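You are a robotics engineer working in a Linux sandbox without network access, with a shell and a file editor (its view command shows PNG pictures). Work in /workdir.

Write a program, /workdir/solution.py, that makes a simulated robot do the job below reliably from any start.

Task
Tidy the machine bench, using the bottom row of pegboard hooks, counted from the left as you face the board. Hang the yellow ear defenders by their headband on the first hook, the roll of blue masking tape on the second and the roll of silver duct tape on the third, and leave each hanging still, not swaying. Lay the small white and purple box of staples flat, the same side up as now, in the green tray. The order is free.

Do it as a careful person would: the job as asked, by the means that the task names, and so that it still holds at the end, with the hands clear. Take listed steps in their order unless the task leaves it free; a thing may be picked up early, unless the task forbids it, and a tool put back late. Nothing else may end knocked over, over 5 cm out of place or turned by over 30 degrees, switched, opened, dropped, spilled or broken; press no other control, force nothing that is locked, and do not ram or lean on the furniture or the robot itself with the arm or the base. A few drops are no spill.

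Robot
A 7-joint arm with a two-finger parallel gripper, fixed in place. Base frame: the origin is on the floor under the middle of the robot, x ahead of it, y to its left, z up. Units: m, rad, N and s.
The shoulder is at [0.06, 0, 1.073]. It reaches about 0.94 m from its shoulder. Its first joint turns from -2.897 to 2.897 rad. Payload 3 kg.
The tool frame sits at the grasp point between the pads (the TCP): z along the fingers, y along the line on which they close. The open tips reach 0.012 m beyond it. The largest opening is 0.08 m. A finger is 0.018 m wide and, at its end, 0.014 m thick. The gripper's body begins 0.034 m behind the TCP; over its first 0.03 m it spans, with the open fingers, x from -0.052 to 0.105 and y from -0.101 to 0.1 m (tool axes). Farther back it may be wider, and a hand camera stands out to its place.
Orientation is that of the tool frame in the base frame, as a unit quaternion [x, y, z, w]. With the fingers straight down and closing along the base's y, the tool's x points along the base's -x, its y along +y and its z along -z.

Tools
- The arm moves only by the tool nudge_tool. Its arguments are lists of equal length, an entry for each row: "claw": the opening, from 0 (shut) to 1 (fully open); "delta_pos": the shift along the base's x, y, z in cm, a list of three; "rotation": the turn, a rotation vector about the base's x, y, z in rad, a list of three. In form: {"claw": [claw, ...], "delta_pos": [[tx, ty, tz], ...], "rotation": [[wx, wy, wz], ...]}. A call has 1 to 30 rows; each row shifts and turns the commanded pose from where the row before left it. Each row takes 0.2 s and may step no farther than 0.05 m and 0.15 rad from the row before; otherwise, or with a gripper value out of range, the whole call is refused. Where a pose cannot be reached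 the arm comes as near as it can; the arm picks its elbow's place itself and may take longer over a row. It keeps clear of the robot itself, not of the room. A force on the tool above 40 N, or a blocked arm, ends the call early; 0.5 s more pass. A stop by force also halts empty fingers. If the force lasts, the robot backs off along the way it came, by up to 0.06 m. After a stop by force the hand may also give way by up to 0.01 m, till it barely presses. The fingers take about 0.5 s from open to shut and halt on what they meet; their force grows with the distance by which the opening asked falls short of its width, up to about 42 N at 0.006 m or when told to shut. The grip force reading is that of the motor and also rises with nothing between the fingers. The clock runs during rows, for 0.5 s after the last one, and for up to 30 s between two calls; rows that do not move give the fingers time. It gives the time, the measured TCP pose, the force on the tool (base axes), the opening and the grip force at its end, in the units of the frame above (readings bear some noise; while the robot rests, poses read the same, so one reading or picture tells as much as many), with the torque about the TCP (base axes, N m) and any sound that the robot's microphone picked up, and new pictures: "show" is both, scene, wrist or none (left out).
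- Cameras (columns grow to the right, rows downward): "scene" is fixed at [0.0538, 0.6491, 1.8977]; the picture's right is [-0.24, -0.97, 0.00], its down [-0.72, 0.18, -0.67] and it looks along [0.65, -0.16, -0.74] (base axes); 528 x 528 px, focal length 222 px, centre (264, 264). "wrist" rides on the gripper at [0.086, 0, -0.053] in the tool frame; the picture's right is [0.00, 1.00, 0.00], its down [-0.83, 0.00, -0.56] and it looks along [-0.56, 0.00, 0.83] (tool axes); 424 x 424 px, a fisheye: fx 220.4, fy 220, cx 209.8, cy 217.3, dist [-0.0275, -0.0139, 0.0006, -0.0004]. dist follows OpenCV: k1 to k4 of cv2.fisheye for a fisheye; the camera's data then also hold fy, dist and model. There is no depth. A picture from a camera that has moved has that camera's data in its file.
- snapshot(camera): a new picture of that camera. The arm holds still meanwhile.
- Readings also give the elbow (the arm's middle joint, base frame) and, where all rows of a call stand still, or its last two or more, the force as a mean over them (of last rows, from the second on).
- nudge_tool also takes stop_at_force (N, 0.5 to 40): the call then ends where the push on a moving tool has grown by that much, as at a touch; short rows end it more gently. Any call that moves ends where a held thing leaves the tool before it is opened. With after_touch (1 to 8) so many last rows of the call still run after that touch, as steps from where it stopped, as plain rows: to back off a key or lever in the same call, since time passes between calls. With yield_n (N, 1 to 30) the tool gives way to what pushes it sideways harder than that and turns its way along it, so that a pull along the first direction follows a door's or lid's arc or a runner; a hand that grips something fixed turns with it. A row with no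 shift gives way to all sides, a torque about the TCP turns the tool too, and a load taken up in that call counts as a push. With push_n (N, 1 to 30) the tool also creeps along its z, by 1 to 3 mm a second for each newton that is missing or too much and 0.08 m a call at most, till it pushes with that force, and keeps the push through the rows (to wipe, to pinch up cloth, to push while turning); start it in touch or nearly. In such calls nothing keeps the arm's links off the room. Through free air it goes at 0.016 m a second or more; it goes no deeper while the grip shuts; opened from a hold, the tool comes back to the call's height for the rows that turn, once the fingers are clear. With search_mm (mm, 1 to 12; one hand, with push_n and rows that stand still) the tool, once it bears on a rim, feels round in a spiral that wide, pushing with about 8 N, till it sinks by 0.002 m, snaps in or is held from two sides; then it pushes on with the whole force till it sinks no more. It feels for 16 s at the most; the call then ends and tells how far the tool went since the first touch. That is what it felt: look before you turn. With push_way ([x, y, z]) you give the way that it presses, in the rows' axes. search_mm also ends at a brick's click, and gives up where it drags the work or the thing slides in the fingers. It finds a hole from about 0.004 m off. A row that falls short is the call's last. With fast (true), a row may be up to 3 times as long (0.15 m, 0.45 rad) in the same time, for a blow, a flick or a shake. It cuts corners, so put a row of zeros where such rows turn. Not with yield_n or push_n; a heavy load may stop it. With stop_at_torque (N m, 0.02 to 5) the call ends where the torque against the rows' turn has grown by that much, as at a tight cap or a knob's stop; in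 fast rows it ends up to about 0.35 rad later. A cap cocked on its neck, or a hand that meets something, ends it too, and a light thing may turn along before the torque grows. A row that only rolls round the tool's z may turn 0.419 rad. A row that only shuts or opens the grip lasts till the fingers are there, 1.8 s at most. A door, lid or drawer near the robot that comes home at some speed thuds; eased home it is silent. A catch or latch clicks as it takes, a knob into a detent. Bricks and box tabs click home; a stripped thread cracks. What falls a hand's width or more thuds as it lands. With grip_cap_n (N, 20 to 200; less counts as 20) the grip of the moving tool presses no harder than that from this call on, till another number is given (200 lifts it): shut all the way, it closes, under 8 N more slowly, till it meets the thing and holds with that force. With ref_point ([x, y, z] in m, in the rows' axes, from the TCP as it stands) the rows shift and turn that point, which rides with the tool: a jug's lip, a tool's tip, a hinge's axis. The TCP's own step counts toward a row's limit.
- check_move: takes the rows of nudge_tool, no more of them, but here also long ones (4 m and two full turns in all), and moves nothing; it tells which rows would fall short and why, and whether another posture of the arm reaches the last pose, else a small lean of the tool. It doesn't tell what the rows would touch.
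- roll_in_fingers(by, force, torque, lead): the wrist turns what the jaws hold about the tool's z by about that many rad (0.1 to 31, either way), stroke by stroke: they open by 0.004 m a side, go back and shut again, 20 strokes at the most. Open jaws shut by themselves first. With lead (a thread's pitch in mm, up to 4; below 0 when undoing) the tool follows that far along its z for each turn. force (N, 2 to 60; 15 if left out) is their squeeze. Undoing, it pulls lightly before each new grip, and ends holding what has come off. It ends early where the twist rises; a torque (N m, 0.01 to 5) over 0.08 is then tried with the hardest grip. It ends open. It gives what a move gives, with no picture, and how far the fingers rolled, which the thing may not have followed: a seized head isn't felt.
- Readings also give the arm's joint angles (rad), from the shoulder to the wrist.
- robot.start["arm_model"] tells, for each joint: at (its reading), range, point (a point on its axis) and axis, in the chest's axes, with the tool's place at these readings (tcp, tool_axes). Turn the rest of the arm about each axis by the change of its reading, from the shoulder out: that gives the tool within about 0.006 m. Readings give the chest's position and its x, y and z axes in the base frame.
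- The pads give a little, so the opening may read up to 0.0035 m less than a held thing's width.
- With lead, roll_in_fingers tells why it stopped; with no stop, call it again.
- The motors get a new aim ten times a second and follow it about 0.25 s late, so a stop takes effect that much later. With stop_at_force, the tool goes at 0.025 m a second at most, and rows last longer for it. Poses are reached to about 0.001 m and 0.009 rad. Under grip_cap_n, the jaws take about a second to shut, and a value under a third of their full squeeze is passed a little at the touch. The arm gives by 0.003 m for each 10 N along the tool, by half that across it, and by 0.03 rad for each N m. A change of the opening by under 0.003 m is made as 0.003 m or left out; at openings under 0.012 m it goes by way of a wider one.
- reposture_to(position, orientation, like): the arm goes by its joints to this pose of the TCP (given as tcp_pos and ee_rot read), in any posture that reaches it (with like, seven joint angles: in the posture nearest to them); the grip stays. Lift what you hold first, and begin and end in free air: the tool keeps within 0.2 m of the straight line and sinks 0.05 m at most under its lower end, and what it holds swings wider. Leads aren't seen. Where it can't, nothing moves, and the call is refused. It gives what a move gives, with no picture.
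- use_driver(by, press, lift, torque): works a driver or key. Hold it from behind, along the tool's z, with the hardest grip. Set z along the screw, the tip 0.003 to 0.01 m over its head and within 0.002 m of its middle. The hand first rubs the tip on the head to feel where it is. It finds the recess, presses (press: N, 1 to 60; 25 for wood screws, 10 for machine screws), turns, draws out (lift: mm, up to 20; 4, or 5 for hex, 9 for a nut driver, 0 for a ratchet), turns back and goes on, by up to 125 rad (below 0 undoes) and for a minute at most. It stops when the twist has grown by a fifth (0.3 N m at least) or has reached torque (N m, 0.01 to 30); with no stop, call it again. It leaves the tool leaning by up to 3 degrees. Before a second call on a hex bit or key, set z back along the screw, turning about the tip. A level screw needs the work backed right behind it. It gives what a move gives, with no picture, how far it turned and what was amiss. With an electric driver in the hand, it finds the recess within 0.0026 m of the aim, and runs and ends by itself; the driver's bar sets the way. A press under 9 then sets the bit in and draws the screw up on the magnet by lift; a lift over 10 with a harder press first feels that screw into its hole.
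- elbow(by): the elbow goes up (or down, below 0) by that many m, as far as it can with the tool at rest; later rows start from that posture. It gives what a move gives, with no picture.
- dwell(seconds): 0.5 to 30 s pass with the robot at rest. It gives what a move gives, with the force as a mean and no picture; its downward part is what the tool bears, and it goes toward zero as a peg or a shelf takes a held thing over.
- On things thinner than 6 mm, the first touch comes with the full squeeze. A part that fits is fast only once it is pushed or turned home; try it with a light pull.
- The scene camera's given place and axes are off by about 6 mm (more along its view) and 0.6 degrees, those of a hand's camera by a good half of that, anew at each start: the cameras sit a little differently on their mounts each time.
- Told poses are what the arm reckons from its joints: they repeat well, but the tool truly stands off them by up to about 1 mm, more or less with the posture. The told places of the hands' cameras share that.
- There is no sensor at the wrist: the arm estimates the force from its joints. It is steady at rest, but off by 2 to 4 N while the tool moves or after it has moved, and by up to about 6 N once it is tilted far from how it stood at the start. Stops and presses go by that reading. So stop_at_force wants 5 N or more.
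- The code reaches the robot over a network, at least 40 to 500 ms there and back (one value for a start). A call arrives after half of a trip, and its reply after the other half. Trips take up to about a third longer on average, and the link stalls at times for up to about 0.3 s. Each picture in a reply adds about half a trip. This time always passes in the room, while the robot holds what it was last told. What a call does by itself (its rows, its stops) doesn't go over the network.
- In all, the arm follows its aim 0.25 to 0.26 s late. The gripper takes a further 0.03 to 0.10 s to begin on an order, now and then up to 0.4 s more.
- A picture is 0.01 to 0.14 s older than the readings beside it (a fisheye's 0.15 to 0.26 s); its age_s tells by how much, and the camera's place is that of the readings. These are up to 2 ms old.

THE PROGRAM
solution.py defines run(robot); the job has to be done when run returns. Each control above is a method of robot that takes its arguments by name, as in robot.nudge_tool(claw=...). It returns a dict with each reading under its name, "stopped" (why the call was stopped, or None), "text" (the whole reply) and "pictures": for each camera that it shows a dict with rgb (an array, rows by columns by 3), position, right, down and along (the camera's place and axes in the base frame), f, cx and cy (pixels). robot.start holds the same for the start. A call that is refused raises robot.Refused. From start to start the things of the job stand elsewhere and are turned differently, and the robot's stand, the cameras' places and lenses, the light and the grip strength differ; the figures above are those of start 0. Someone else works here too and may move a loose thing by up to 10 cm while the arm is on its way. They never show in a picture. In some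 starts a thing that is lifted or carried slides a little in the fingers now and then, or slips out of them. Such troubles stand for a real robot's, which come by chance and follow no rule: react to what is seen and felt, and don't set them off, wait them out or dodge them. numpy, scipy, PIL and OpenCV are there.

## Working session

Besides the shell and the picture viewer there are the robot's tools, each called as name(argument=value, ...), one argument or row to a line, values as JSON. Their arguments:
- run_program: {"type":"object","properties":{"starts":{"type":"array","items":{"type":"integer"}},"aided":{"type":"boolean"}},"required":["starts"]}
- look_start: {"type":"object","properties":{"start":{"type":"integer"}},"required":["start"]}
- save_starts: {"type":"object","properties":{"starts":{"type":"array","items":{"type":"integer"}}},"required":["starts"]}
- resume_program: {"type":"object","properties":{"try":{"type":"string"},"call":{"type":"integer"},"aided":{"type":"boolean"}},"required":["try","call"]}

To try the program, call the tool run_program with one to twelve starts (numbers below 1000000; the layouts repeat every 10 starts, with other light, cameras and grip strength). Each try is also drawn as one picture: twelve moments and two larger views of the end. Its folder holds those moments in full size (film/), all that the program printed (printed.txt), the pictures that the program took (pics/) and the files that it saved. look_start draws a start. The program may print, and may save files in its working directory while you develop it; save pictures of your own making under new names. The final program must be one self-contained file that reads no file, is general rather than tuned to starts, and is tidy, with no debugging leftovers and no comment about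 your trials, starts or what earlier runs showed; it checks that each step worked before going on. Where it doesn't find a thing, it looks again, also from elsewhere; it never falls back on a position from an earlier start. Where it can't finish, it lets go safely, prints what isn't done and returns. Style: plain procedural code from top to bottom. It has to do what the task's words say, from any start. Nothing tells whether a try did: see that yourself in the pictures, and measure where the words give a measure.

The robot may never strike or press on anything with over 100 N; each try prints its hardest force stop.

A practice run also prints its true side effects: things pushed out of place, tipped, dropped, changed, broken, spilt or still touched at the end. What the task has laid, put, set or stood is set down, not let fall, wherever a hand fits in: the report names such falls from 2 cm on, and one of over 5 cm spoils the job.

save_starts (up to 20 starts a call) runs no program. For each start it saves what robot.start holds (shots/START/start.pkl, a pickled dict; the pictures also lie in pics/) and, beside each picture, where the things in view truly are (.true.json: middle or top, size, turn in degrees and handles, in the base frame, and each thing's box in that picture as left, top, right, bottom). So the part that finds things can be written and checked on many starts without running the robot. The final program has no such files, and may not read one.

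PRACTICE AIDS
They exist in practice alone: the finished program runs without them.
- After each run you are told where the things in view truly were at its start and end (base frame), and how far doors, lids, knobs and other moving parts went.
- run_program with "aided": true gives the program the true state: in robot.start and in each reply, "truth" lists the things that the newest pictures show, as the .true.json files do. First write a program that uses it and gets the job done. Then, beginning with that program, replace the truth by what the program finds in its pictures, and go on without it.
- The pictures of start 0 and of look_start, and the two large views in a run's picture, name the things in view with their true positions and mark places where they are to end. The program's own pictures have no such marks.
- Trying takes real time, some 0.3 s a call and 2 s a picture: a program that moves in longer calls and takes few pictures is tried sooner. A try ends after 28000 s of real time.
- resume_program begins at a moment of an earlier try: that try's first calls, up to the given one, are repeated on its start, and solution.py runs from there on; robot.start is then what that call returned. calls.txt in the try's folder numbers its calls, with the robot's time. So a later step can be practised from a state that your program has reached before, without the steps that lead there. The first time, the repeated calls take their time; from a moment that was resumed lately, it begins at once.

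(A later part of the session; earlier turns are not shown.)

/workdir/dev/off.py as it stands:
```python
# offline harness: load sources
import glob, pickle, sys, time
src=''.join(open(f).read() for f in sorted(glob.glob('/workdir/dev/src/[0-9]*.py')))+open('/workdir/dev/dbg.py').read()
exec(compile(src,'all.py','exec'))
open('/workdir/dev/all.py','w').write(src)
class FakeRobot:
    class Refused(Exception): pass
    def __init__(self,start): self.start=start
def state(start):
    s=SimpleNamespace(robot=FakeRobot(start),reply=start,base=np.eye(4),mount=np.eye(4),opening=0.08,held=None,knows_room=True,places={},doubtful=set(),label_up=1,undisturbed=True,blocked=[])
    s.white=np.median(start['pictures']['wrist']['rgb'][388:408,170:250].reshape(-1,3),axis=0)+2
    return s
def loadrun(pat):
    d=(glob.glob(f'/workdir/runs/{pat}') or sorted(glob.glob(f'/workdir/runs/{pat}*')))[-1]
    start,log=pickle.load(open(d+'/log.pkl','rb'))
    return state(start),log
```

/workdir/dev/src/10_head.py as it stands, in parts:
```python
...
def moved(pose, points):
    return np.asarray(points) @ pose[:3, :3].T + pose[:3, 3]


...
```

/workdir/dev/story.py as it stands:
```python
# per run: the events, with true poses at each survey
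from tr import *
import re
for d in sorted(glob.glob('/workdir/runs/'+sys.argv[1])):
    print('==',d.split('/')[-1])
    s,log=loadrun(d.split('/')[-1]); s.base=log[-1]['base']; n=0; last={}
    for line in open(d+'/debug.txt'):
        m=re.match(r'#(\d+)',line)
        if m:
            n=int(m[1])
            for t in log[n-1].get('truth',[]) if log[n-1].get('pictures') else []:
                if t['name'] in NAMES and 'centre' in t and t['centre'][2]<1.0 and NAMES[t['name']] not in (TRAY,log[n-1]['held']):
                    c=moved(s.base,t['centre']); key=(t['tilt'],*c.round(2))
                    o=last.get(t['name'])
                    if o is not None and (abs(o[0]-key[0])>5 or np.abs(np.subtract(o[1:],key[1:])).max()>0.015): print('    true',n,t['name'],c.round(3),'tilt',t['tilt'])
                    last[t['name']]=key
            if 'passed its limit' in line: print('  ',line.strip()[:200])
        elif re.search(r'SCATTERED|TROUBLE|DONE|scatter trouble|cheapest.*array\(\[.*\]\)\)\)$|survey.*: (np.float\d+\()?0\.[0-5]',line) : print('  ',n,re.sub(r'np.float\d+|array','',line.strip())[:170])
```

```bash
cd /workdir/dev; python story.py '024_*' | cut -c1-200; python - <<'E'
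from tr import *
s,log=loadrun('024_start84'); s.base=log[-1]['base']
print([(i+1,moved(s.base,t['centre'])[:2].round(3).tolist()) for i,l in enumerate(log) if l.get('pictures') for t in l.get('truth',[]) if t['name']=='offcuts tray'])
E
```

```text
== 024_start80
   38 SCATTERED ear defenders [-0.1146 -0.4836  0.946 ]
    true 42 ear defenders [-0.159 -0.491  0.943] tilt 90
   49 cheapest 17.96 ('tool x', ([-0.9394,  0.    , -0.3429]), 'z', ([ 0.3429,  0.    , -0.9394]), 'at', ([-0.0874, -0.4261,  1.    ]), (0, ([-0.0421, -0.1016,  0.    ])))
    true 60 ear defenders [-0.206 -0.52   0.943] tilt 90
   67 survey {'ear defenders': (0.5), 'duct tape': (0.9), 'masking tape': (0.9), 'staple box': (0.87), 'tray': (0.96)}
   74 cheapest 17.68 ('tool x', ([-0.9394,  0.    , -0.3429]), 'z', ([ 0.3429,  0.    , -0.9394]), 'at', ([-0.1289, -0.5091,  1.    ]), (0, ([-0.0778, -0.0778,  0.    ])))
    true 85 ear defenders [-0.235 -0.528  0.943] tilt 90
   92 cheapest 17.7 ('tool x', ([-0.,  1.,  0.]), 'z', ([ 0.,  0., -1.]), 'at', ([-0.3019, -0.5745,  0.98  ]), (0, ([0.11, 0.  , 0.  ])))
    true 103 ear defenders [-0.075 -0.521  0.921] tilt 0
   133 DONE ear defenders
   154 DONE duct tape
   178 DONE masking tape
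    true 197 staple box [-0.462 -0.796  0.94 ] tilt 0
   198 DONE staple box
== 024_start83
   38 SCATTERED ear defenders [-0.0956 -0.4881  0.946 ]
    true 42 ear defenders [-0.122 -0.524  0.943] tilt 90
   49 cheapest 30.95 ('tool x', ([-0.6642, -0.7071, -0.2425]), 'z', ([ 0.3429,  0.    , -0.9394]), 'at', ([-0.1484, -0.5137,  0.98  ]), (0, ([0.0421, 0.1016, 0.    ])))
    true 55 ear defenders [-0.168 -0.58   0.943] tilt 90
   57 cheapest 15.4 ('tool x', ([-0.9394,  0.    , -0.3429]), 'z', ([ 0.3429,  0.    , -0.9394]), 'at', ([-0.0882, -0.5632,  1.    ]), (0, ([-0.1016,  0.0421,  0.    ])))
    true 68 ear defenders [-0.3   -0.609  0.905] tilt 160
   98 DONE ear defenders
   119 DONE duct tape
   127 TROUBLE the masking tape slipped out of the fingers
   163 DONE masking tape
   171 TROUBLE the staple box slipped out of the fingers
    true 175 staple box [-0.316 -0.338  0.892] tilt 0
    true 201 staple box [-0.511 -0.796  0.94 ] tilt 0
   202 DONE staple box
== 024_start84
    true 30 ear defenders [-0.132 -0.55   0.921] tilt 0
   40 scatter trouble the ear defenders slipped out of the fingers
    true 44 ear defenders [-0.152 -0.543  0.921] tilt 0
   60 TROUBLE the ear defenders slipped out of the fingers
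    true 63 ear defenders [-0.168 -0.524  0.921] tilt 0
   99 DONE ear defenders
   107 TROUBLE the duct tape slipped out of the fingers
   143 DONE duct tape
   164 DONE masking tape
    true 183 staple box [-0.464 -0.795  0.94 ] tilt 0
   184 DONE staple box
== 024_start86
   34 scatter trouble there is no clear way for the arm
   82 DONE ear defenders
   103 DONE duct tape
   124 DONE masking tape
   133 TROUBLE the staple box slipped out of the fingers
    true 137 staple box [-0.381 -0.557  0.892] tilt 0
    true 164 staple box [-0.475 -0.795  0.94 ] tilt 0
   165 DONE staple box
[(17, [-0.487, -0.813]), (28, [-0.487, -0.813]), (30, [-0.487, -0.813]), (32, [-0.487, -0.813]), (35, [-0.487, -0.813]), (44, [-0.487, -0.813]), (55, [-0.487, -0.813]), (68, [-0.487, -0.813]), (79, [-0.487, -0.813]), (102, [-0.487, -0.813]), (104, [-0.487, -0.813]), (115, [-0.487, -0.813]), (125, [-0.487, -0.813]), (127, [-0.487, -0.813]), (176, [-0.487, -0.813]), (177, [-0.487, -0.813]), (183, [-0.491, -0.812]), (184, [-0.491, -0.812])]
```

```bash
cd /workdir/dev; ls; ls src; wc -l src/*.py; cat build.sh; cat dbg.py
```

```text
__pycache__
all.py
base.py
build.sh
cam.py
d_end.py
d_end_tail.py
d_near.py
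d_near_tail.py
d_scatter.py
d_scatter_tail.py
dbg.py
drv1.py
drv2.py
jars.py
kin.py
lay.py
m_scene0.png
m_scene1.png
m_wrist0.png
m_wrist1.png
mont.py
o1.txt
o2.txt
off.py
room.py
seg.sh
shapes.py
show.py
slips.py
src
src_v1
src_v2
src_v3
src_v4
story.py
summ.sh
t1.py
t10.py
t11.py
t2.py
t20.py
t21.py
t22.py
t23.py
t24.py
t25.py
t26.py
t27.py
t28.py
t3.py
t30.py
t31.py
t32.py
t33.py
t34.py
t35.py
t36.py
t37.py
t38.py
t39.py
t4.py
t40.py
t41.py
t42.py
t43.py
t44.py
t45.py
t46.py
t47.py
t48.py
t5.py
t6.py
t7.py
t8.py
t9.py
tr.py
z.png
z1.png
10_head.py
15_shapes.py
20_arm.py
30_cam.py
40_board.py
50_find.py
60_work.py
90_run.py
  109 src/10_head.py
   52 src/15_shapes.py
  225 src/20_arm.py
   83 src/30_cam.py
  188 src/40_board.py
  220 src/50_find.py
  352 src/60_work.py
   83 src/90_run.py
 1312 total
#!/bin/bash
# dev build: sources + debug hooks + optional test driver
cd /workdir/dev
cat src/[0-8]*.py dbg.py ${1:-src/90_run.py} > ../solution.py
import pickle, sys
np.set_printoptions(precision=4, suppress=True, linewidth=200)
LOG = []; VERBOSE = True
def SAVE(s):
    pickle.dump((s.robot.start, LOG), open('log.pkl', 'wb'))
_out = open('debug.txt', 'w') if __name__ != 'off' else sys.stdout
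def DEBUG(*a): print(*a, file=_out, flush=True)
def TRACE(s, what):
    r = s.reply
    LOG.append(dict(r, base=s.base.copy(), mount=s.mount.copy(), held=s.held, in_hand=getattr(s,'in_hand',None), what=what))
    DEBUG(f"#{len(LOG)} t{r['t']:.0f} {what}{' pic' if r.get('pictures') else ''}", tool_pose(s)[:3, 3], 'q', np.round(r['joint angles'], 2).tolist(), 'F', r['ft_force'], 'w', r['width'], (r['stopped'] or '')[:90])
```

```bash
cd /workdir/dev; cat src/10_head.py src/15_shapes.py src/20_arm.py
```

```text
"""Tidy the machine bench: hang three things on the pegboard, lay the staple box in the tray.

Poses are 4 x 4 matrices in the room frame, which is set up from the pegboard as the wrist camera
finds it: the origin lies on the floor under the board, 0.075 m left of the first hook; x points into
the wall, y to the left and z up. The state of the work is passed round as `s`.
"""
from functools import partial
from itertools import product
from types import SimpleNamespace

import cv2
import numpy as np
from scipy.optimize import least_squares
from scipy.spatial.distance import cdist
from scipy.spatial.transform import Rotation

X, Y, Z = np.eye(3)
inv = np.linalg.inv

BENCH_TOP = 0.88
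BENCH_MIDDLE = (-0.37, -0.47)
BORER_TABLE = 0.925
# The heights on which loose things may lie, each with its x and y range.
LEVELS = {BENCH_TOP: ((-0.69, 0.0), (-1.04, -0.10)), BORER_TABLE: ((-0.60, -0.10), (-1.04, -0.66))}
HOLE_PITCH = 0.0254
# What stands round the pegboard and has to be kept clear of: x, y and z ranges.
FURNITURE = np.array([
    [[0.0, 1.0], [-3.0, 2.0], [0.0, 3.0]],            # wall
    [[-0.105, 0.0], [-0.74, -0.17], [1.29, 1.326]],   # shelf
    [[-0.093, 0.0], [-0.50, -0.17], [1.29, 1.364]],   # jars on the shelf
    [[-0.09, 0.0], [-0.9, 0.0], [1.6, 1.8]],          # upper row of hooks
    [[-0.09, 0.0], [-0.88, -0.74], [1.40, 1.6]],      # hooks further right
    [[-0.58, -0.10], [-1.12, -0.70], [0.0, 0.925]],   # borer: base and table
    [[-0.38, -0.28], [-1.12, -0.74], [0.0, 0.975]],   # borer: fence
    [[-0.37, -0.13], [-0.95, -0.87], [0.0, 1.2]],     # borer: column and spindle
    [[-0.41, -0.11], [-0.985, -0.84], [1.15, 1.29]],  # borer: head
    [[-0.30, -0.12], [-0.985, -0.84], [1.2, 1.45]],   # borer: motor
    [[-0.54, -0.30], [-1.02, -0.97], [1.22, 1.42]],   # borer: feed lever
    [[-0.52, -0.362], [-0.243, -0.178], [0.0, 0.928]],  # nailer: body
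    [[-0.52, -0.362], [-0.229, -0.192], [0.0, 0.941]],  # nailer: top of the body
    [[-0.60, -0.415], [-0.232, 0.02], [0.0, 0.93]],   # nailer: handle and magazine
    [[-0.21, -0.11], [-0.378, -0.125], [0.0, 0.899]],  # offcut
    [[-0.173, -0.135], [-0.378, -0.125], [0.0, 0.913]],  # moulding on the offcut
])
# On the way from place to place the hand also stays above the loose things and out of the hook row.
NO_THROUGHWAY = np.vstack([FURNITURE, [[[-0.8, 0.0], [-1.2, 0.1], [0.0, 1.0]],
                                       [[-0.1, 0.0], [-0.9, 0.0], [1.3, 1.6]]]])
OPEN_SPACE = (-0.46, -0.50, 1.16), (-0.40, -0.35, 1.45)  # where the hand can turn freely: two opposite corners
# The hand's pitch and places for looking at the whole bench, the wall's foot, the borer, and the bench from nearer.
VIEWPOINTS = [(-0.28, [(-0.46, -0.56, 1.17), (-0.46, -0.30, 1.17), (-0.275, -0.27, 1.17), (-0.275, -0.53, 1.17)]),
              (0.15, [(-0.26, -0.30, 1.13), (-0.24, -0.47, 1.13), (-0.24, -0.63, 1.15)]),
              (-0.28, [(-0.40, -0.66, 1.18), (-0.52, -0.72, 1.15), (-0.56, -0.80, 1.15)]),
              (-0.28, [(-0.54, -0.62, 1.15), (-0.52, -0.40, 1.13), (-0.36, -0.20, 1.13), (-0.25, -0.45, 1.12)])]

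EAR, BLUE, DUCT, BOX, TRAY = "ear defenders", "masking tape", "duct tape", "staple box", "tray"
SLACK = {EAR: 0.012, BLUE: 0.024, DUCT: 0.023, BOX: 0.016}  # how much wider than a grip the fingers open
SURE = {EAR: 0.6, BLUE: 0.7, DUCT: 0.7, BOX: 0.72, TRAY: 0.7}  # a likeness that leaves no doubt
# How far from the board, and how far under its hook's bar, a thing's origin is to hang.
SEAT = {EAR: (0.053, 0.130), BLUE: (0.031, 0.038), DUCT: (0.049, 0.038)}
PUSH_LENGTH = 0.1  # how far a thing is pushed out of a tight spot


# ---------------------------------------------------------------- geometry

def shift(*place):
    pose = np.eye(4)
    pose[:3, 3] = np.hstack(place)
    return pose


def turn(axis, angle=1.0):
    pose = np.eye(4)
    pose[:3, :3] = cv2.Rodrigues(np.asarray(axis, float) * angle)[0]
    return pose


def frame(x_axis, y_axis, z_axis):
    pose = np.eye(4)
    pose[:3, :3] = np.column_stack([x_axis, y_axis, z_axis])
    return pose


def moved(pose, points):
    return np.asarray(points) @ pose[:3, :3].T + pose[:3, 3]


def turn_between(start, end):
    return Rotation.from_matrix(end[:3, :3] @ start[:3, :3].T).as_rotvec()


def distance(one, other):
    return np.linalg.norm(one[:3, 3] - other[:3, 3])


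def box_gaps(boxes, points):
    """The distance of each point (rows) from each box (columns); below zero inside it."""
    beyond = np.maximum(boxes[:, :, 0] - points[:, None], points[:, None] - boxes[:, :, 1])
    return np.linalg.norm(np.maximum(beyond, 0), axis=2) + np.minimum(beyond.max(axis=2), 0)


def grid(xs, ys, zs):
    return np.stack(np.meshgrid(xs, ys, zs, indexing="ij"), -1).reshape(-1, 3).astype(float)


def hand_pose(place, pitch=0.0, heading=0.0, roll=0.0):
    """Fingers down and camera towards the robot; then rolled, pitched forward and turned left."""
    return shift(place) @ turn(Z, heading) @ turn(Y, -pitch) @ frame(-X, Y, -Z) @ turn(Z, roll)


# ---------------------------------------------------------------- the things

def band(colour, inner, outer, width, start=0.0, end=2 * np.pi, middle=0.0):
    """Convex pieces that make up a ring, or a part of one, round the z axis."""
    angles = np.linspace(start, end, 21)
    return [(colour, np.array([(radius * np.cos(angle), middle + radius * np.sin(angle), z)
                               for angle in angles[i:i + 2] for radius in (inner, outer)
                               for z in (-width / 2, width / 2)])) for i in range(20)]


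def cup(colour, side, sections):
    angles = np.linspace(0, 2 * np.pi, 20, endpoint=False)
    return [(colour, np.array([(side * x, 0.049 * size * np.cos(angle), 0.041 * size * np.sin(angle))
                               for x, size in sections for angle in angles]))]


def brick(colour, length, width, height, faces):
    """Points on the faces of a brick that lie across its first two or all three axes."""
    half = np.array([length, width, height]) / 2
    points = grid(*(np.linspace(-size, size, 2 + int(size / 0.006)) for size in half))
    return [(colour, points[np.isclose(np.abs(points), half)[:, :faces].any(axis=1)])]


def shape(pieces, *lies):
    """A thing made of convex pieces, and the ways it can lie: each a turn, and how many headings look unlike."""
    colours, corners = zip(*pieces)
    return SimpleNamespace(colours=colours, points=np.vstack(corners), lies=lies,
                           cuts=np.cumsum([len(piece) for piece in corners])[:-1],
                           middles=np.array([piece.mean(axis=0) for piece in corners]))


# z is up as a thing lies at first. The ear defenders' origin is between the cups, y towards the headband.
FLAT, ON_EDGE, ON_END = np.eye(4), turn(X, np.pi / 2), turn(Y, np.pi / 2)
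SHAPES = {
    BLUE: shape(band("blue", 0.041, 0.056, 0.025) + band("any", 0.038, 0.041, 0.025), (FLAT, 1), (ON_EDGE, 18)),
    DUCT: shape(band("grey", 0.041, 0.0575, 0.048) + band("any", 0.038, 0.041, 0.048), (FLAT, 1), (ON_EDGE, 18)),
    EAR: shape(band("dark", 0.048, 0.057, 0.028, -0.35, np.pi + 0.35, 0.083)
               + [piece for side in (-1, 1) for piece in
                  cup("black", side, ((0.012, 0.88), (0.017, 0.98), (0.027, 0.98)))
                  + cup("yellow", side, ((0.027, 1.0), (0.045, 0.92), (0.056, 0.72), (0.06, 0.45)))],
               (turn(X, -0.2), 36), (ON_END, 36)),
    BOX: shape(brick("grey", 0.1, 0.04, 0.025, 3), (FLAT, 18), (ON_EDGE, 18), (ON_END, 18)),
    TRAY: shape(brick("green", 0.2, 0.3, 0.07, 2), (FLAT, 18)),
}


def resting(name, lie, level):
    """The pose in which a thing that is turned like `lie` touches a level."""
    lie = frame(*lie[:3, :3].T)
    return shift(0, 0, level - moved(lie, SHAPES[name].points)[:, 2].min()) @ lie


# ---------------------------------------------------------------- the arm and its clearance

def arm_chain(s, joints):
    """The tool's pose, and a point on the axis and the axis of each joint."""
    model = s.robot.start["arm_model"]
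    link = s.base @ shift(s.robot.start["chest position"]) @ frame(*s.robot.start["chest axes"])
    points, axes = [], []
    for angle, at, point, axis in zip(joints, model["at"], model["point"], model["axis"]):
        points.append(moved(link, point))
        axes.append(link[:3, :3] @ axis)
        joint = turn(axis, angle - at)
        joint[:3, 3] = point - joint[:3, :3] @ point
        link = link @ joint
    return link @ shift(model["tcp"]) @ frame(*model["tool_axes"]), np.array(points), np.array(axes)


def solve_arm(s, target, seed):
    """Joint angles for a tool pose, near the seed and with the elbow up; None if out of reach."""
    low, high = (np.array(s.robot.start["arm_model"]["range"]) + [0.08, -0.08]).T
    low[3] = 0.55  # the elbow is straight at a little less than this
    joints = np.array(seed, float)
    for step in range(60):
        tool, points, axes = arm_chain(s, joints)
        error = np.r_[target[:3, 3] - tool[:3, 3], 0.3 * turn_between(tool, target)]
        jacobian = np.r_[np.cross(axes, tool[:3, 3] - points).T, 0.3 * axes.T]
        outside = np.clip(joints, low, high) - joints
        stiffness = 1.0 * (outside != 0)
        upright = np.array([0, 0, 2e-5, 0, 4e-6, 0, 0])
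        change = np.linalg.solve(jacobian.T @ jacobian + np.diag(stiffness + upright + 2e-4),
                                 jacobian.T @ error + stiffness * outside - upright * joints)
        if np.abs(change).max() < 2e-3 and step:
            break
        joints += change * min(1.0, 0.35 / np.abs(change).max(initial=1e-9))
    return joints if np.linalg.norm(error) < 0.002 and np.abs(outside).max() < 0.02 else None


def awkwardness(s, joints):
    low, high = np.array(s.robot.start["arm_model"]["range"]).T
    near_limit = np.maximum(0, 0.45 - np.minimum(joints - low, high - joints)).sum()
    return 0.8 * abs(joints[2]) + 0.3 * abs(joints[4]) + 3 * near_limit + 2 * max(0, joints[4] - 1)


def points_down(tool):
    return tool[2, 2] < -0.4


def posture_for(s, *way):
    """The cost and the joint angles of the best posture at the first pose for going on through the others."""
    place = moved(inv(s.base), way[-1][:3, 3])
    best = (np.inf, None)
    twists, bend = ([0], 1.4) if points_down(way[-1]) else ([0, -1.3, 1.3], 0.2)
    for wrist in grid(twists, [bend], [-2.9, -1.3, 0.3, 1.7]):
        joints, cost = [np.arctan2(place[1], place[0]), 0.1, 0, 1.7, *wrist], 0
        for target in way[::-1]:
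            joints = solve_arm(s, target, joints)
            gap = arm_gap(s, joints) if s.knows_room and joints is not None else 1.0
            if joints is None or gap < 0.003 or points_down(target) and (abs(joints[2]) > 1 or joints[5] < 0.2):
                break
            cost = max(cost, awkwardness(s, joints) + 80 * max(0, 0.02 - gap))
        else:
            best = (cost, joints) if cost < best[0] else best
    return best


def finger_points(opening):
    """Corners of the two fingers in the tool frame: tip, slanting part and root of each."""
    outlines = [[(0, 0.012), (0.014, 0.012), (0, -0.009), (0.015, -0.009)],
                [(0, -0.009), (0.015, -0.009), (0.012, -0.027), (0.026, -0.025)],
                [(0.012, -0.027), (0.026, -0.025), (0.011, -0.036), (0.026, -0.036)]]
    return np.array([[(x, side * (opening / 2 + y), z) for y, z in outline for x in (-0.009, 0.009)]
                     for side in (-1, 1) for outline in outlines])


def hand_boxes(opening):
    """Boxes round the fingertips, the fingers' roots, the palm, the camera and the flange, in the tool frame."""
    tips, roots = opening / 2 + 0.015, opening / 2 + 0.026
    return np.array([[[-0.009, 0.009], [-tips, tips], [-0.012, 0.012]],
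                     [[-0.011, 0.011], [-roots, roots], [-0.034, -0.012]],
                     [[-0.024, 0.024], [-0.101, 0.101], [-0.05, -0.034]],
                     [[-0.032, 0.032], [-0.101, 0.101], [-0.1, -0.05]],
                     [[-0.052, 0.105], [-0.028, 0.028], [-0.1, -0.04]],
                     [[-0.088, 0.044], [-0.035, 0.035], [-0.155, -0.1]]])


def hand_points(opening):
    return np.vstack([grid(*(np.linspace(low, high, 2 + int((high - low) / 0.02)) for low, high in box))
                      for box in hand_boxes(opening)])


def arm_gap(s, joints):
    """The least distance of the wrist and forearm from the furniture."""
    tool, points, axes = arm_chain(s, joints)
    elbow, wrist = points[3], points[5]
    balls = [(moved(tool, (0, 0, z)), 0.05) for z in (-0.10, -0.15, -0.20, -0.25)]
    balls += [(wrist + axes[5] * 0.085 - axes[4] * back, 0.055) for back in (0, 0.1)]
    balls += [(wrist + (elbow - wrist) * share, 0.07) for share in (0, 0.25, 0.5, 0.75, 1)]
    centres, radii = map(np.array, zip(*balls))
    return (box_gaps(FURNITURE, centres) - radii[:, None]).min()


def route_gap(s, stops):
    """What is left of the margin on the way through some postures; at its ends it may be as tight as they are."""
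    outline = hand_points(0.08)
    if s.held:
        outline = np.vstack([outline, moved(s.in_hand, SHAPES[s.held].points[::5])])
    postures = np.vstack([np.linspace(one, other, 4 + int(6 * np.abs(other - one).max()))
                          for one, other in zip(stops, stops[1:])])
    hands = np.array([moved(arm_chain(s, joints)[0], outline) for joints in postures])
    gaps = np.array([min(arm_gap(s, joints), box_gaps(NO_THROUGHWAY, hand).min())
                     for joints, hand in zip(postures, hands)])
    margins = [gap + 0.1 * np.linalg.norm(hands - hand, axis=2).max(axis=1)
               for gap, hand in ((gaps[0] - 0.005, hands[0]), (max(0.02, gaps[-1] - 0.005), hands[-1]))]
    return np.min(gaps - np.minimum(np.minimum(*margins), 0.045))


# ---------------------------------------------------------------- moving

def tool_pose(s, reply=None):
    reply = reply or s.reply
    return s.base @ shift(reply["tcp_pos"]) @ turn(Rotation.from_quat(reply["ee_rot"]).as_rotvec())


def rows_through(s, targets, step):
    """Rows for nudge_tool that lead in straight lines through the poses."""
    start, shifts, turns = inv(s.base) @ tool_pose(s), [], []
    for target in targets:
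        end = inv(s.base) @ target
        way, twist = end[:3, 3] - start[:3, 3], turn_between(start, end)
        count = 1 + int(max(np.linalg.norm(way) / step, np.linalg.norm(twist) / min(0.13, 4 * step)))
        shifts += [list(100 * way / count)] * count
        turns += [list(twist / count)] * count
        start = end
    return shifts, turns


def nudge(s, shifts, turns, **options):
    claw = [s.opening / 0.08] * len(shifts)
    s.reply = s.robot.nudge_tool(claw=claw, delta_pos=shifts, rotation=turns, **options)
    TRACE(s, "nudge")
    check_hold(s)
    return s.reply["stopped"] is None


def check_hold(s):
    if s.held and (s.reply["width"] < 0.01 or "left the tool" in str(s.reply["stopped"])):
        name, s.held = s.held, None
        raise RuntimeError(f"the {name} slipped out of the fingers")


def glide(s, *targets, step=0.035, touch=None):
    """Move the tool in straight lines. False if it was stopped, e.g. by a push of `touch` newtons."""
    shifts, turns = rows_through(s, targets, step)
    options = {"stop_at_force": touch} if touch else {}
    return all(nudge(s, shifts[i:i + 30], turns[i:i + 30], **options) for i in range(0, len(shifts), 30))


def set_fingers(s, opening):
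    s.opening = opening
    nudge(s, [[0, 0, 0]] * 3, [[0, 0, 0]] * 3)


def way_to(s, joints, target):
    """The tool's poses on the way by the joints from here to a target."""
    return [arm_chain(s, q)[0] for q in np.linspace(s.reply["joint angles"], joints, 13)[1:-1]] + [target]


def reposture(s, joints, target):
    """Go by the joints to a tool pose. If the arm refuses, lead the tool a part of that way in rows."""
    goal, way = inv(s.base) @ target, way_to(s, joints, target)
    for first in (0, 4, 8):
        try:
            s.reply = s.robot.reposture_to(position=list(goal[:3, 3]), like=list(joints),
                                           orientation=list(Rotation.from_matrix(goal[:3, :3]).as_quat()))
            TRACE(s, f"reposture {np.round(joints, 2).tolist()}")
            break
        except s.robot.Refused as refusal:
            DEBUG("reposture refused", np.round(joints, 2).tolist(), refusal)
            if not glide(s, *way[first:first + 4]):
                break
    check_hold(s)


def drawn_in(s, joints, share):
    """A posture some share nearer to the open space over the bench, the hand turned alike to the room or the arm."""
    tool, (shoulder, *_), _ = arm_chain(s, joints)
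    here = tool[:3, 3]
    there = here + share * (np.clip(here, *OPEN_SPACE) - here)
    swing = np.arctan2(*(there - shoulder)[1::-1]) - np.arctan2(*(here - shoulder)[1::-1])
    nearer = [solve_arm(s, shift(there) @ turn(Z, angle) @ shift(-here) @ tool, joints) for angle in (0, swing)]
    return min((option for option in nearer if option is not None), key=partial(awkwardness, s), default=joints)


def clear_route(s, start, end):
    """The postures to pass between two others: the least detour that is clear, else the clearest, or None."""
    best = (route_gap(s, [start, end]), [])
    for share in (0.3, 0.6, 1):
        for stops in ([(start + end) / 2], [start], [end], [start, end], [start, (start + end) / 2, end]):
            if best[0] < 0:
                route = [drawn_in(s, joints, share) for joints in stops]
                best = max(best, (route_gap(s, [start, *route, end]), route), key=lambda option: option[0])
    DEBUG("  route", len(best[1]), "gap", round(best[0], 3))
    return best[1] if best[0] > -0.025 else None


def plan_travel(s, *way):
    """The postures, each with its tool pose, that lead to the first of some poses; none if there is no way."""
    _, end = posture_for(s, *way)
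    route = None if end is None else clear_route(s, np.array(s.reply["joint angles"]), end)
    return [] if route is None else [(joints, arm_chain(s, joints)[0]) for joints in route] + [(end, way[0])]


def travel(s, *way):
    """Go through free air to a tool pose, in a posture from which the further poses are in reach."""
    stops = plan_travel(s, *way)
    if not stops:
        s.blocked.append(way[-1])
        raise RuntimeError("there is no clear way for the arm")
    for joints, pose in stops:
        gently = s.held and points_down(tool_pose(s)) and points_down(way[0])
        if not gently or glide(s, *way_to(s, joints, pose), step=0.02) and distance(tool_pose(s), pose) > 0.005:
            reposture(s, joints, pose)
        if s.reply["stopped"]:
            raise RuntimeError(f"the arm was stopped on its way: {s.reply['stopped']}")
```

```bash
cd /workdir/dev; cat src/30_cam.py src/40_board.py
```

```text
# ---------------------------------------------------------------- pictures

def look(s):
    """A new wrist picture, taken once the arm has settled."""
    nudge(s, [[0, 0, 0]], [[0, 0, 0]], show="wrist")
    return wrist_view(s, s.reply)


def wrist_view(s, reply):
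    picture = reply["pictures"]["wrist"]
    told = shift(picture["position"]) @ frame(picture["right"], picture["down"], picture["along"])
    return SimpleNamespace(rgb=picture["rgb"], lens=picture, told=told, reply=reply, colours=None, load=[])


def camera_pose(s, view):
    return s.base @ view.told @ s.mount


def lens_spread(lens, angle):
    return np.polyval([*np.asarray(lens["dist"])[::-1], 1.0], np.minimum(angle, 1.4) ** 2)


def project(s, view, points):
    """Pixels at which points appear in the fisheye picture."""
    local, lens = moved(inv(camera_pose(s, view)), points), view.lens
    sideways = np.hypot(local[..., 0], local[..., 1]) + 1e-9
    angle = np.arctan2(sideways, local[..., 2])
    scale = angle * lens_spread(lens, angle) / sideways
    return local[..., :2] * scale[..., None] * [lens["f"], lens["fy"]] + [lens["cx"], lens["cy"]]


def lens_rays(lens, pixels):
    """Unit rays through pixels, in the camera's axes."""
    flat = (pixels - [lens["cx"], lens["cy"]]) / [lens["f"], lens["fy"]]
    angle = radius = np.linalg.norm(flat, axis=-1) + 1e-9
    for _ in range(8):
        angle = radius / lens_spread(lens, angle)
    return np.concatenate([flat * (np.sin(angle) / radius)[..., None], np.cos(angle)[..., None]], -1)


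def on_plane(s, view, pixels, axis, level):
    """Where the rays through pixels meet the plane on which the given coordinate is `level`."""
    camera = camera_pose(s, view)
    rays = lens_rays(view.lens, pixels) @ camera[:3, :3].T
    return camera[:3, 3] + rays * ((level - camera[axis, 3]) / rays[..., axis])[..., None]


def sample(image, pixels):
    """An image's values at an array of pixels; zero outside."""
    pixels = np.float32(pixels)
    flat = pixels if pixels.ndim == 3 else pixels.reshape(1, -1, 2)
    values = cv2.remap(image, flat, None, cv2.INTER_LINEAR)
    return values.reshape(pixels.shape[:-1] + image.shape[2:])


def blur(image, sigma):
    return cv2.GaussianBlur(np.float32(image), (0, 0), sigma)


def open_view(s, view):
    """1 where the picture shows the room, 0 on the dark rim, the palm, the fingers and the view's load."""
    height, width = view.rgb.shape[:2]
    rays = lens_rays(view.lens, np.stack(np.meshgrid(np.arange(width), np.arange(height)), -1))
    tool = tool_pose(s, view.reply)
    camera = inv(tool) @ camera_pose(s, view)
    along = rays @ camera[:3, :3].T
    past_palm = along[..., 2] * (camera[0, 3] - 0.024) > along[..., 0] * (camera[2, 3] + 0.032)
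    mask = np.uint8(past_palm & (blur(view.rgb.max(axis=2), 1.5) > 7) & (rays[..., 2] > np.cos(1.12)))
    for part in [*finger_points(view.reply["width"]), *view.load]:
        cv2.fillConvexPoly(mask, cv2.convexHull(np.int32(project(s, view, moved(tool, part)))), 0)
    return np.float32(cv2.erode(mask, np.ones((7, 7), np.uint8)))


def tints(s, rgb, sigma=0.8):
    """Red over green, green over blue, and brightness: logarithms, all zero for the palm's white."""
    red, green, blue = np.moveaxis(np.log((blur(rgb, sigma) + 2) / s.white), -1, 0).astype(np.float32)
    return red - green, green - blue, (red + green + blue) / 3


def ramp(values, zero, one):
    return np.clip((values - zero) / (one - zero), 0, 1)


# ---------------------------------------------------------------- the pegboard and its hooks

def board_brown(s, rgb, sigma):
    warm, yellow, light = tints(s, rgb, sigma)
    return (warm > 0.2) & (yellow > 0.25) & (warm > 0.45 * yellow) & (light > -2.5)


def dark_spots(rgb, usable, size):
    """Centres of the dark spots of about the given radius in pixels."""
    red = rgb[..., 0] + 1.0
    depth = blur(red, size) / blur(red, 3.5 * size)
    window = np.ones((2 * int(2.5 * size) + 1,) * 2, np.uint8)
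    rows, columns = np.nonzero((depth == cv2.erode(depth, window)) & (depth < 0.95) & usable)
    inside = (np.minimum(rows, columns) > 0) & (rows < red.shape[0] - 1) & (columns < red.shape[1] - 1)
    rows, columns = rows[inside], columns[inside]
    offsets = []
    for down, right in ((0, 1), (1, 0)):
        before, after = depth[rows - down, columns - right], depth[rows + down, columns + right]
        offsets.append((before - after) / (2 * (before + after - 2 * depth[rows, columns]) + 1e-9))
    return np.column_stack([columns + offsets[0], rows + offsets[1]])


def board_plane(s, view):
    """The upright plane on which the holes in a picture form the pegboard's grid, or None."""
    camera = camera_pose(s, view)
    holes = dark_spots(view.rgb, board_brown(s, view.rgb, 3) & (open_view(s, view) > 0), 1.0)
    rays = lens_rays(view.lens, holes) @ camera[:3, :3].T
    rays = rays[rays[:, 2] > -0.4]
    if len(rays) < 60:
        return None
    rays = rays[::1 + len(rays) // 400]
    depths = 0.3 * 1.004 ** np.arange(270)
    best = (0, 0, 0)
    for heading in np.arctan2(*rays.mean(axis=0)[1::-1]) + np.arange(-1.2, 1.2, 0.01):
        ahead, left, up = moved(turn(Z, -heading), rays).T
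        phases = np.float32(2 * np.pi / HOLE_PITCH * depths[:, None, None]
                            * np.array([left, up]) / np.maximum(ahead, 0.1))
        agreement = np.hypot(np.cos(phases).mean(axis=2), np.sin(phases).mean(axis=2)).min(axis=1)
        best = max(best, (agreement.max(), heading, depths[agreement.argmax()]))
    agreement, heading, depth = best
    DEBUG("board_plane", len(rays), np.round(best, 3))
    if agreement < 0.3:
        return None
    return shift(camera[0, 3], camera[1, 3], 0) @ turn(Z, heading) @ shift(depth, 0, 0)


def board_sheet(s, view, ys, zs, out=0.0):
    """The picture laid flat on the board (rows go down it), and where that is in open view."""
    pixels = project(s, view, grid([-out], ys, zs).reshape(len(ys), len(zs), 3).transpose(1, 0, 2))
    return sample(np.float32(view.rgb), pixels), sample(open_view(s, view), pixels) > 0.99


def board_edge(s, view):
    """The y of the board's left edge."""
    ys = np.arange(0.8, -1.0, -0.002)
    sheet, seen = board_sheet(s, view, ys, np.arange(1.7, 1.2, -0.002))
    brown = cv2.morphologyEx(np.uint8(seen & board_brown(s, sheet, 1)), cv2.MORPH_OPEN, np.ones((5, 5)))
    _, labels, sizes, _ = cv2.connectedComponentsWithStats(brown)
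    board = labels == 1 + np.argmax(sizes[1:, cv2.CC_STAT_AREA])
    return ys[np.argmax(board.sum(axis=0) > 40)]


def steel(s, view):
    """How much each pixel looks like bare steel in front of the brown board."""
    blue = np.log(blur(view.rgb[..., 2], 0.6) + 2)
    grey = blue - np.log(blur(view.rgb[..., 0], 0.6) + 2)
    seen = open_view(s, view)
    board = (seen > 0) & board_brown(s, view.rgb, 1)
    lead = [layer - blur(layer * board, 8) / (blur(board, 8) + 1e-6) for layer in (grey, blue)]
    return np.float32(ramp(lead[0], 0.05, 0.6) * ramp(lead[1], -0.35, 0.25) * seen)


def hook_row(s, view):
    """Points on the strip of board between the shelf and the upper hooks, and the steel seen there."""
    points = 0.001 * grid([-2], range(-30, -700, -1), range(1450, 1570)).reshape(670, 120, 3)
    return points, sample(steel(s, view), project(s, view, points))


def hook_plate(s, view):
    """The pixel at which the first hook's broad plate appears."""
    points, metal = hook_row(s, view)
    return project(s, view, points.reshape(-1, 3)[np.argmax(blur(metal, 8))])


def calibrate(s, views):
    """Fit the board's plane and the camera's seat on the hand to the holes seen from several sides.

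    The hook's plate in the first two pictures settles which hole is which; then all holes have to lie
    on one grid. Returns the y and z of a hole, or None if the pictures do not agree.
    """
    base, sights = s.base, []
    plates = [(view, hook_plate(s, view)) for view in views[:2]]
    for view in views:
        _, y, z = camera_pose(s, view)[:3, 3]
        ys, zs = y + np.arange(0.3, -0.3, -0.001), z + np.arange(0.25, -0.25, -0.001)
        sheet, seen = board_sheet(s, view, ys, zs)
        usable = cv2.erode(np.uint8(seen & board_brown(s, sheet, 5)), np.ones((13, 13), np.uint8))
        spots = dark_spots(sheet, usable > 0, 2.5)
        points = np.column_stack([0 * spots[:, 0], [ys[0], zs[0]] - 0.001 * spots])
        sights.append((view, project(s, view, points)))

    def waves(change):
        s.base = shift(0.003 * change[0], 0, 0) @ turn(Z, 0.01 * change[1]) @ base
        s.mount = shift(0.003 * change[2:5]) @ turn(0.006 * change[5:8])
        return [np.exp(2j * np.pi / HOLE_PITCH * on_plane(s, view, pixels, 0, 0)[:, 1:])
                for view, pixels in sights]

    def plate_gap():
        return np.subtract(*[on_plane(s, view, pixel, 0, -0.002) for view, pixel in plates])

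    def misfit(change, one_grid):
        seen = [np.vstack(waves(change))] if one_grid else waves(change)
        off_grid = np.vstack([np.angle(wave / wave.mean(axis=0)) for wave in seen]).ravel() / 0.2
        return np.r_[np.arcsinh(np.arcsinh(off_grid)), plate_gap() * (0 if one_grid else 3000), 3 * change[2:]]

    change = np.zeros(8)
    for one_grid in (False, True):
        change = least_squares(misfit, change, args=(one_grid,), max_nfev=25).x
        DEBUG("calibrate", change.round(2), [np.round(np.angle(w.mean(axis=0)/np.vstack(waves(change)).mean(axis=0))*4.04,1).tolist() for w in waves(change)], plate_gap().round(4))
    agreement = np.vstack(waves(change)).mean(axis=0)
    if np.abs(agreement).min() < 0.6 or np.abs(plate_gap()).max() > 0.008:
        return None
    return np.angle(agreement) * HOLE_PITCH / (2 * np.pi)


def hook_roots(s, views, hole):
    """Where the tops of the first three hooks' bars leave the board, from the left; None if not seen."""
    rows = [hook_row(s, view) for view in views]
    points, shanks = rows[0][0], np.mean([metal for _, metal in rows], axis=0)
    shanks = cv2.GaussianBlur(shanks, (0, 0), sigmaX=5, sigmaY=1.5)
    found = []
    for _ in range(3):
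        column, row = np.unravel_index(np.argmax(shanks), shanks.shape)
        if shanks[column, row] < 0.15:
            return None
        near = np.s_[max(0, column - 30):column + 31, max(0, row - 20):row + 21]
        weight = np.maximum(shanks[near] - 0.5 * shanks[column, row], 0)[..., None]
        found.append((points[near] * weight).sum(axis=(0, 1)) / weight.sum())
        shanks[max(0, column - 80):column + 81] = 0
    DEBUG("shanks", np.array(found)[:, 1:].ravel(), shanks.max())
    _, ys, zs = np.array(found).T
    ys = hole[0] + HOLE_PITCH * np.round((np.sort(ys)[::-1] - hole[0]) / HOLE_PITCH)
    return [np.array([0, y, zs.mean() - 0.007]) for y in ys] if np.ptp(zs) < 0.008 else None


def find_board(s):
    """Look round for the pegboard and set up the room frame. Returns a picture that faces it."""
    shoulder = arm_chain(s, s.reply["joint angles"])[1][0] * [1, 1, 0]

    def look_out(heading):
        target = hand_pose(shoulder + moved(turn(Z, heading), (0.42, 0, 1.42)), 0.9, heading)
        reposture(s, posture_for(s, target)[1], target)
        return look(s)

    here = tool_pose(s)
    inward = shoulder - here[:3, 3] * [1, 1, 0]
    glide(s, shift(inward * (1 - 0.36 / np.linalg.norm(inward)) + 0.04 * Z) @ here)
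    for heading in (0.3, 0.9, -0.3, -0.9, 1.5, -1.5):
        plane = board_plane(s, look_out(heading))
        if plane is not None:
            view = look_out(np.arctan2(plane[1, 0], plane[0, 0]))
            plane = board_plane(s, view)
        if plane is not None:
            s.base = inv(plane) @ s.base
            s.base = shift(0, -board_edge(s, view), 0) @ s.base
            s.knows_room = True
            return view
    raise RuntimeError("the pegboard was not found")


def find_hooks(s):
    """Find the pegboard, calibrate the wrist camera on it and measure the hooks."""
    facing = find_board(s)
    for left, out in ((0, 0), (0.05, 0.04), (-0.05, 0.02)):
        views = []
        for x, y, pitch, heading, roll in ((-0.30, -0.38, 1.0, 0, 0), (-0.27, -0.30, 1.65, 0, np.pi),
                                           (-0.20, -0.22, 1.65, 0.35, np.pi), (-0.20, -0.47, 1.65, -0.3, np.pi)):
            travel(s, hand_pose((x - out, y + left, 1.47), pitch, heading, roll))
            views.append(look(s))
        hole = calibrate(s, views + [facing])
        roots = None if hole is None else hook_roots(s, views, hole)
        if roots:
            back = shift(0, -0.075 - roots[0][1], 0)
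            s.base = back @ s.base
            return {name: moved(back, root) for name, root in zip((EAR, BLUE, DUCT), roots)}
    raise RuntimeError("the hooks were not found")
```

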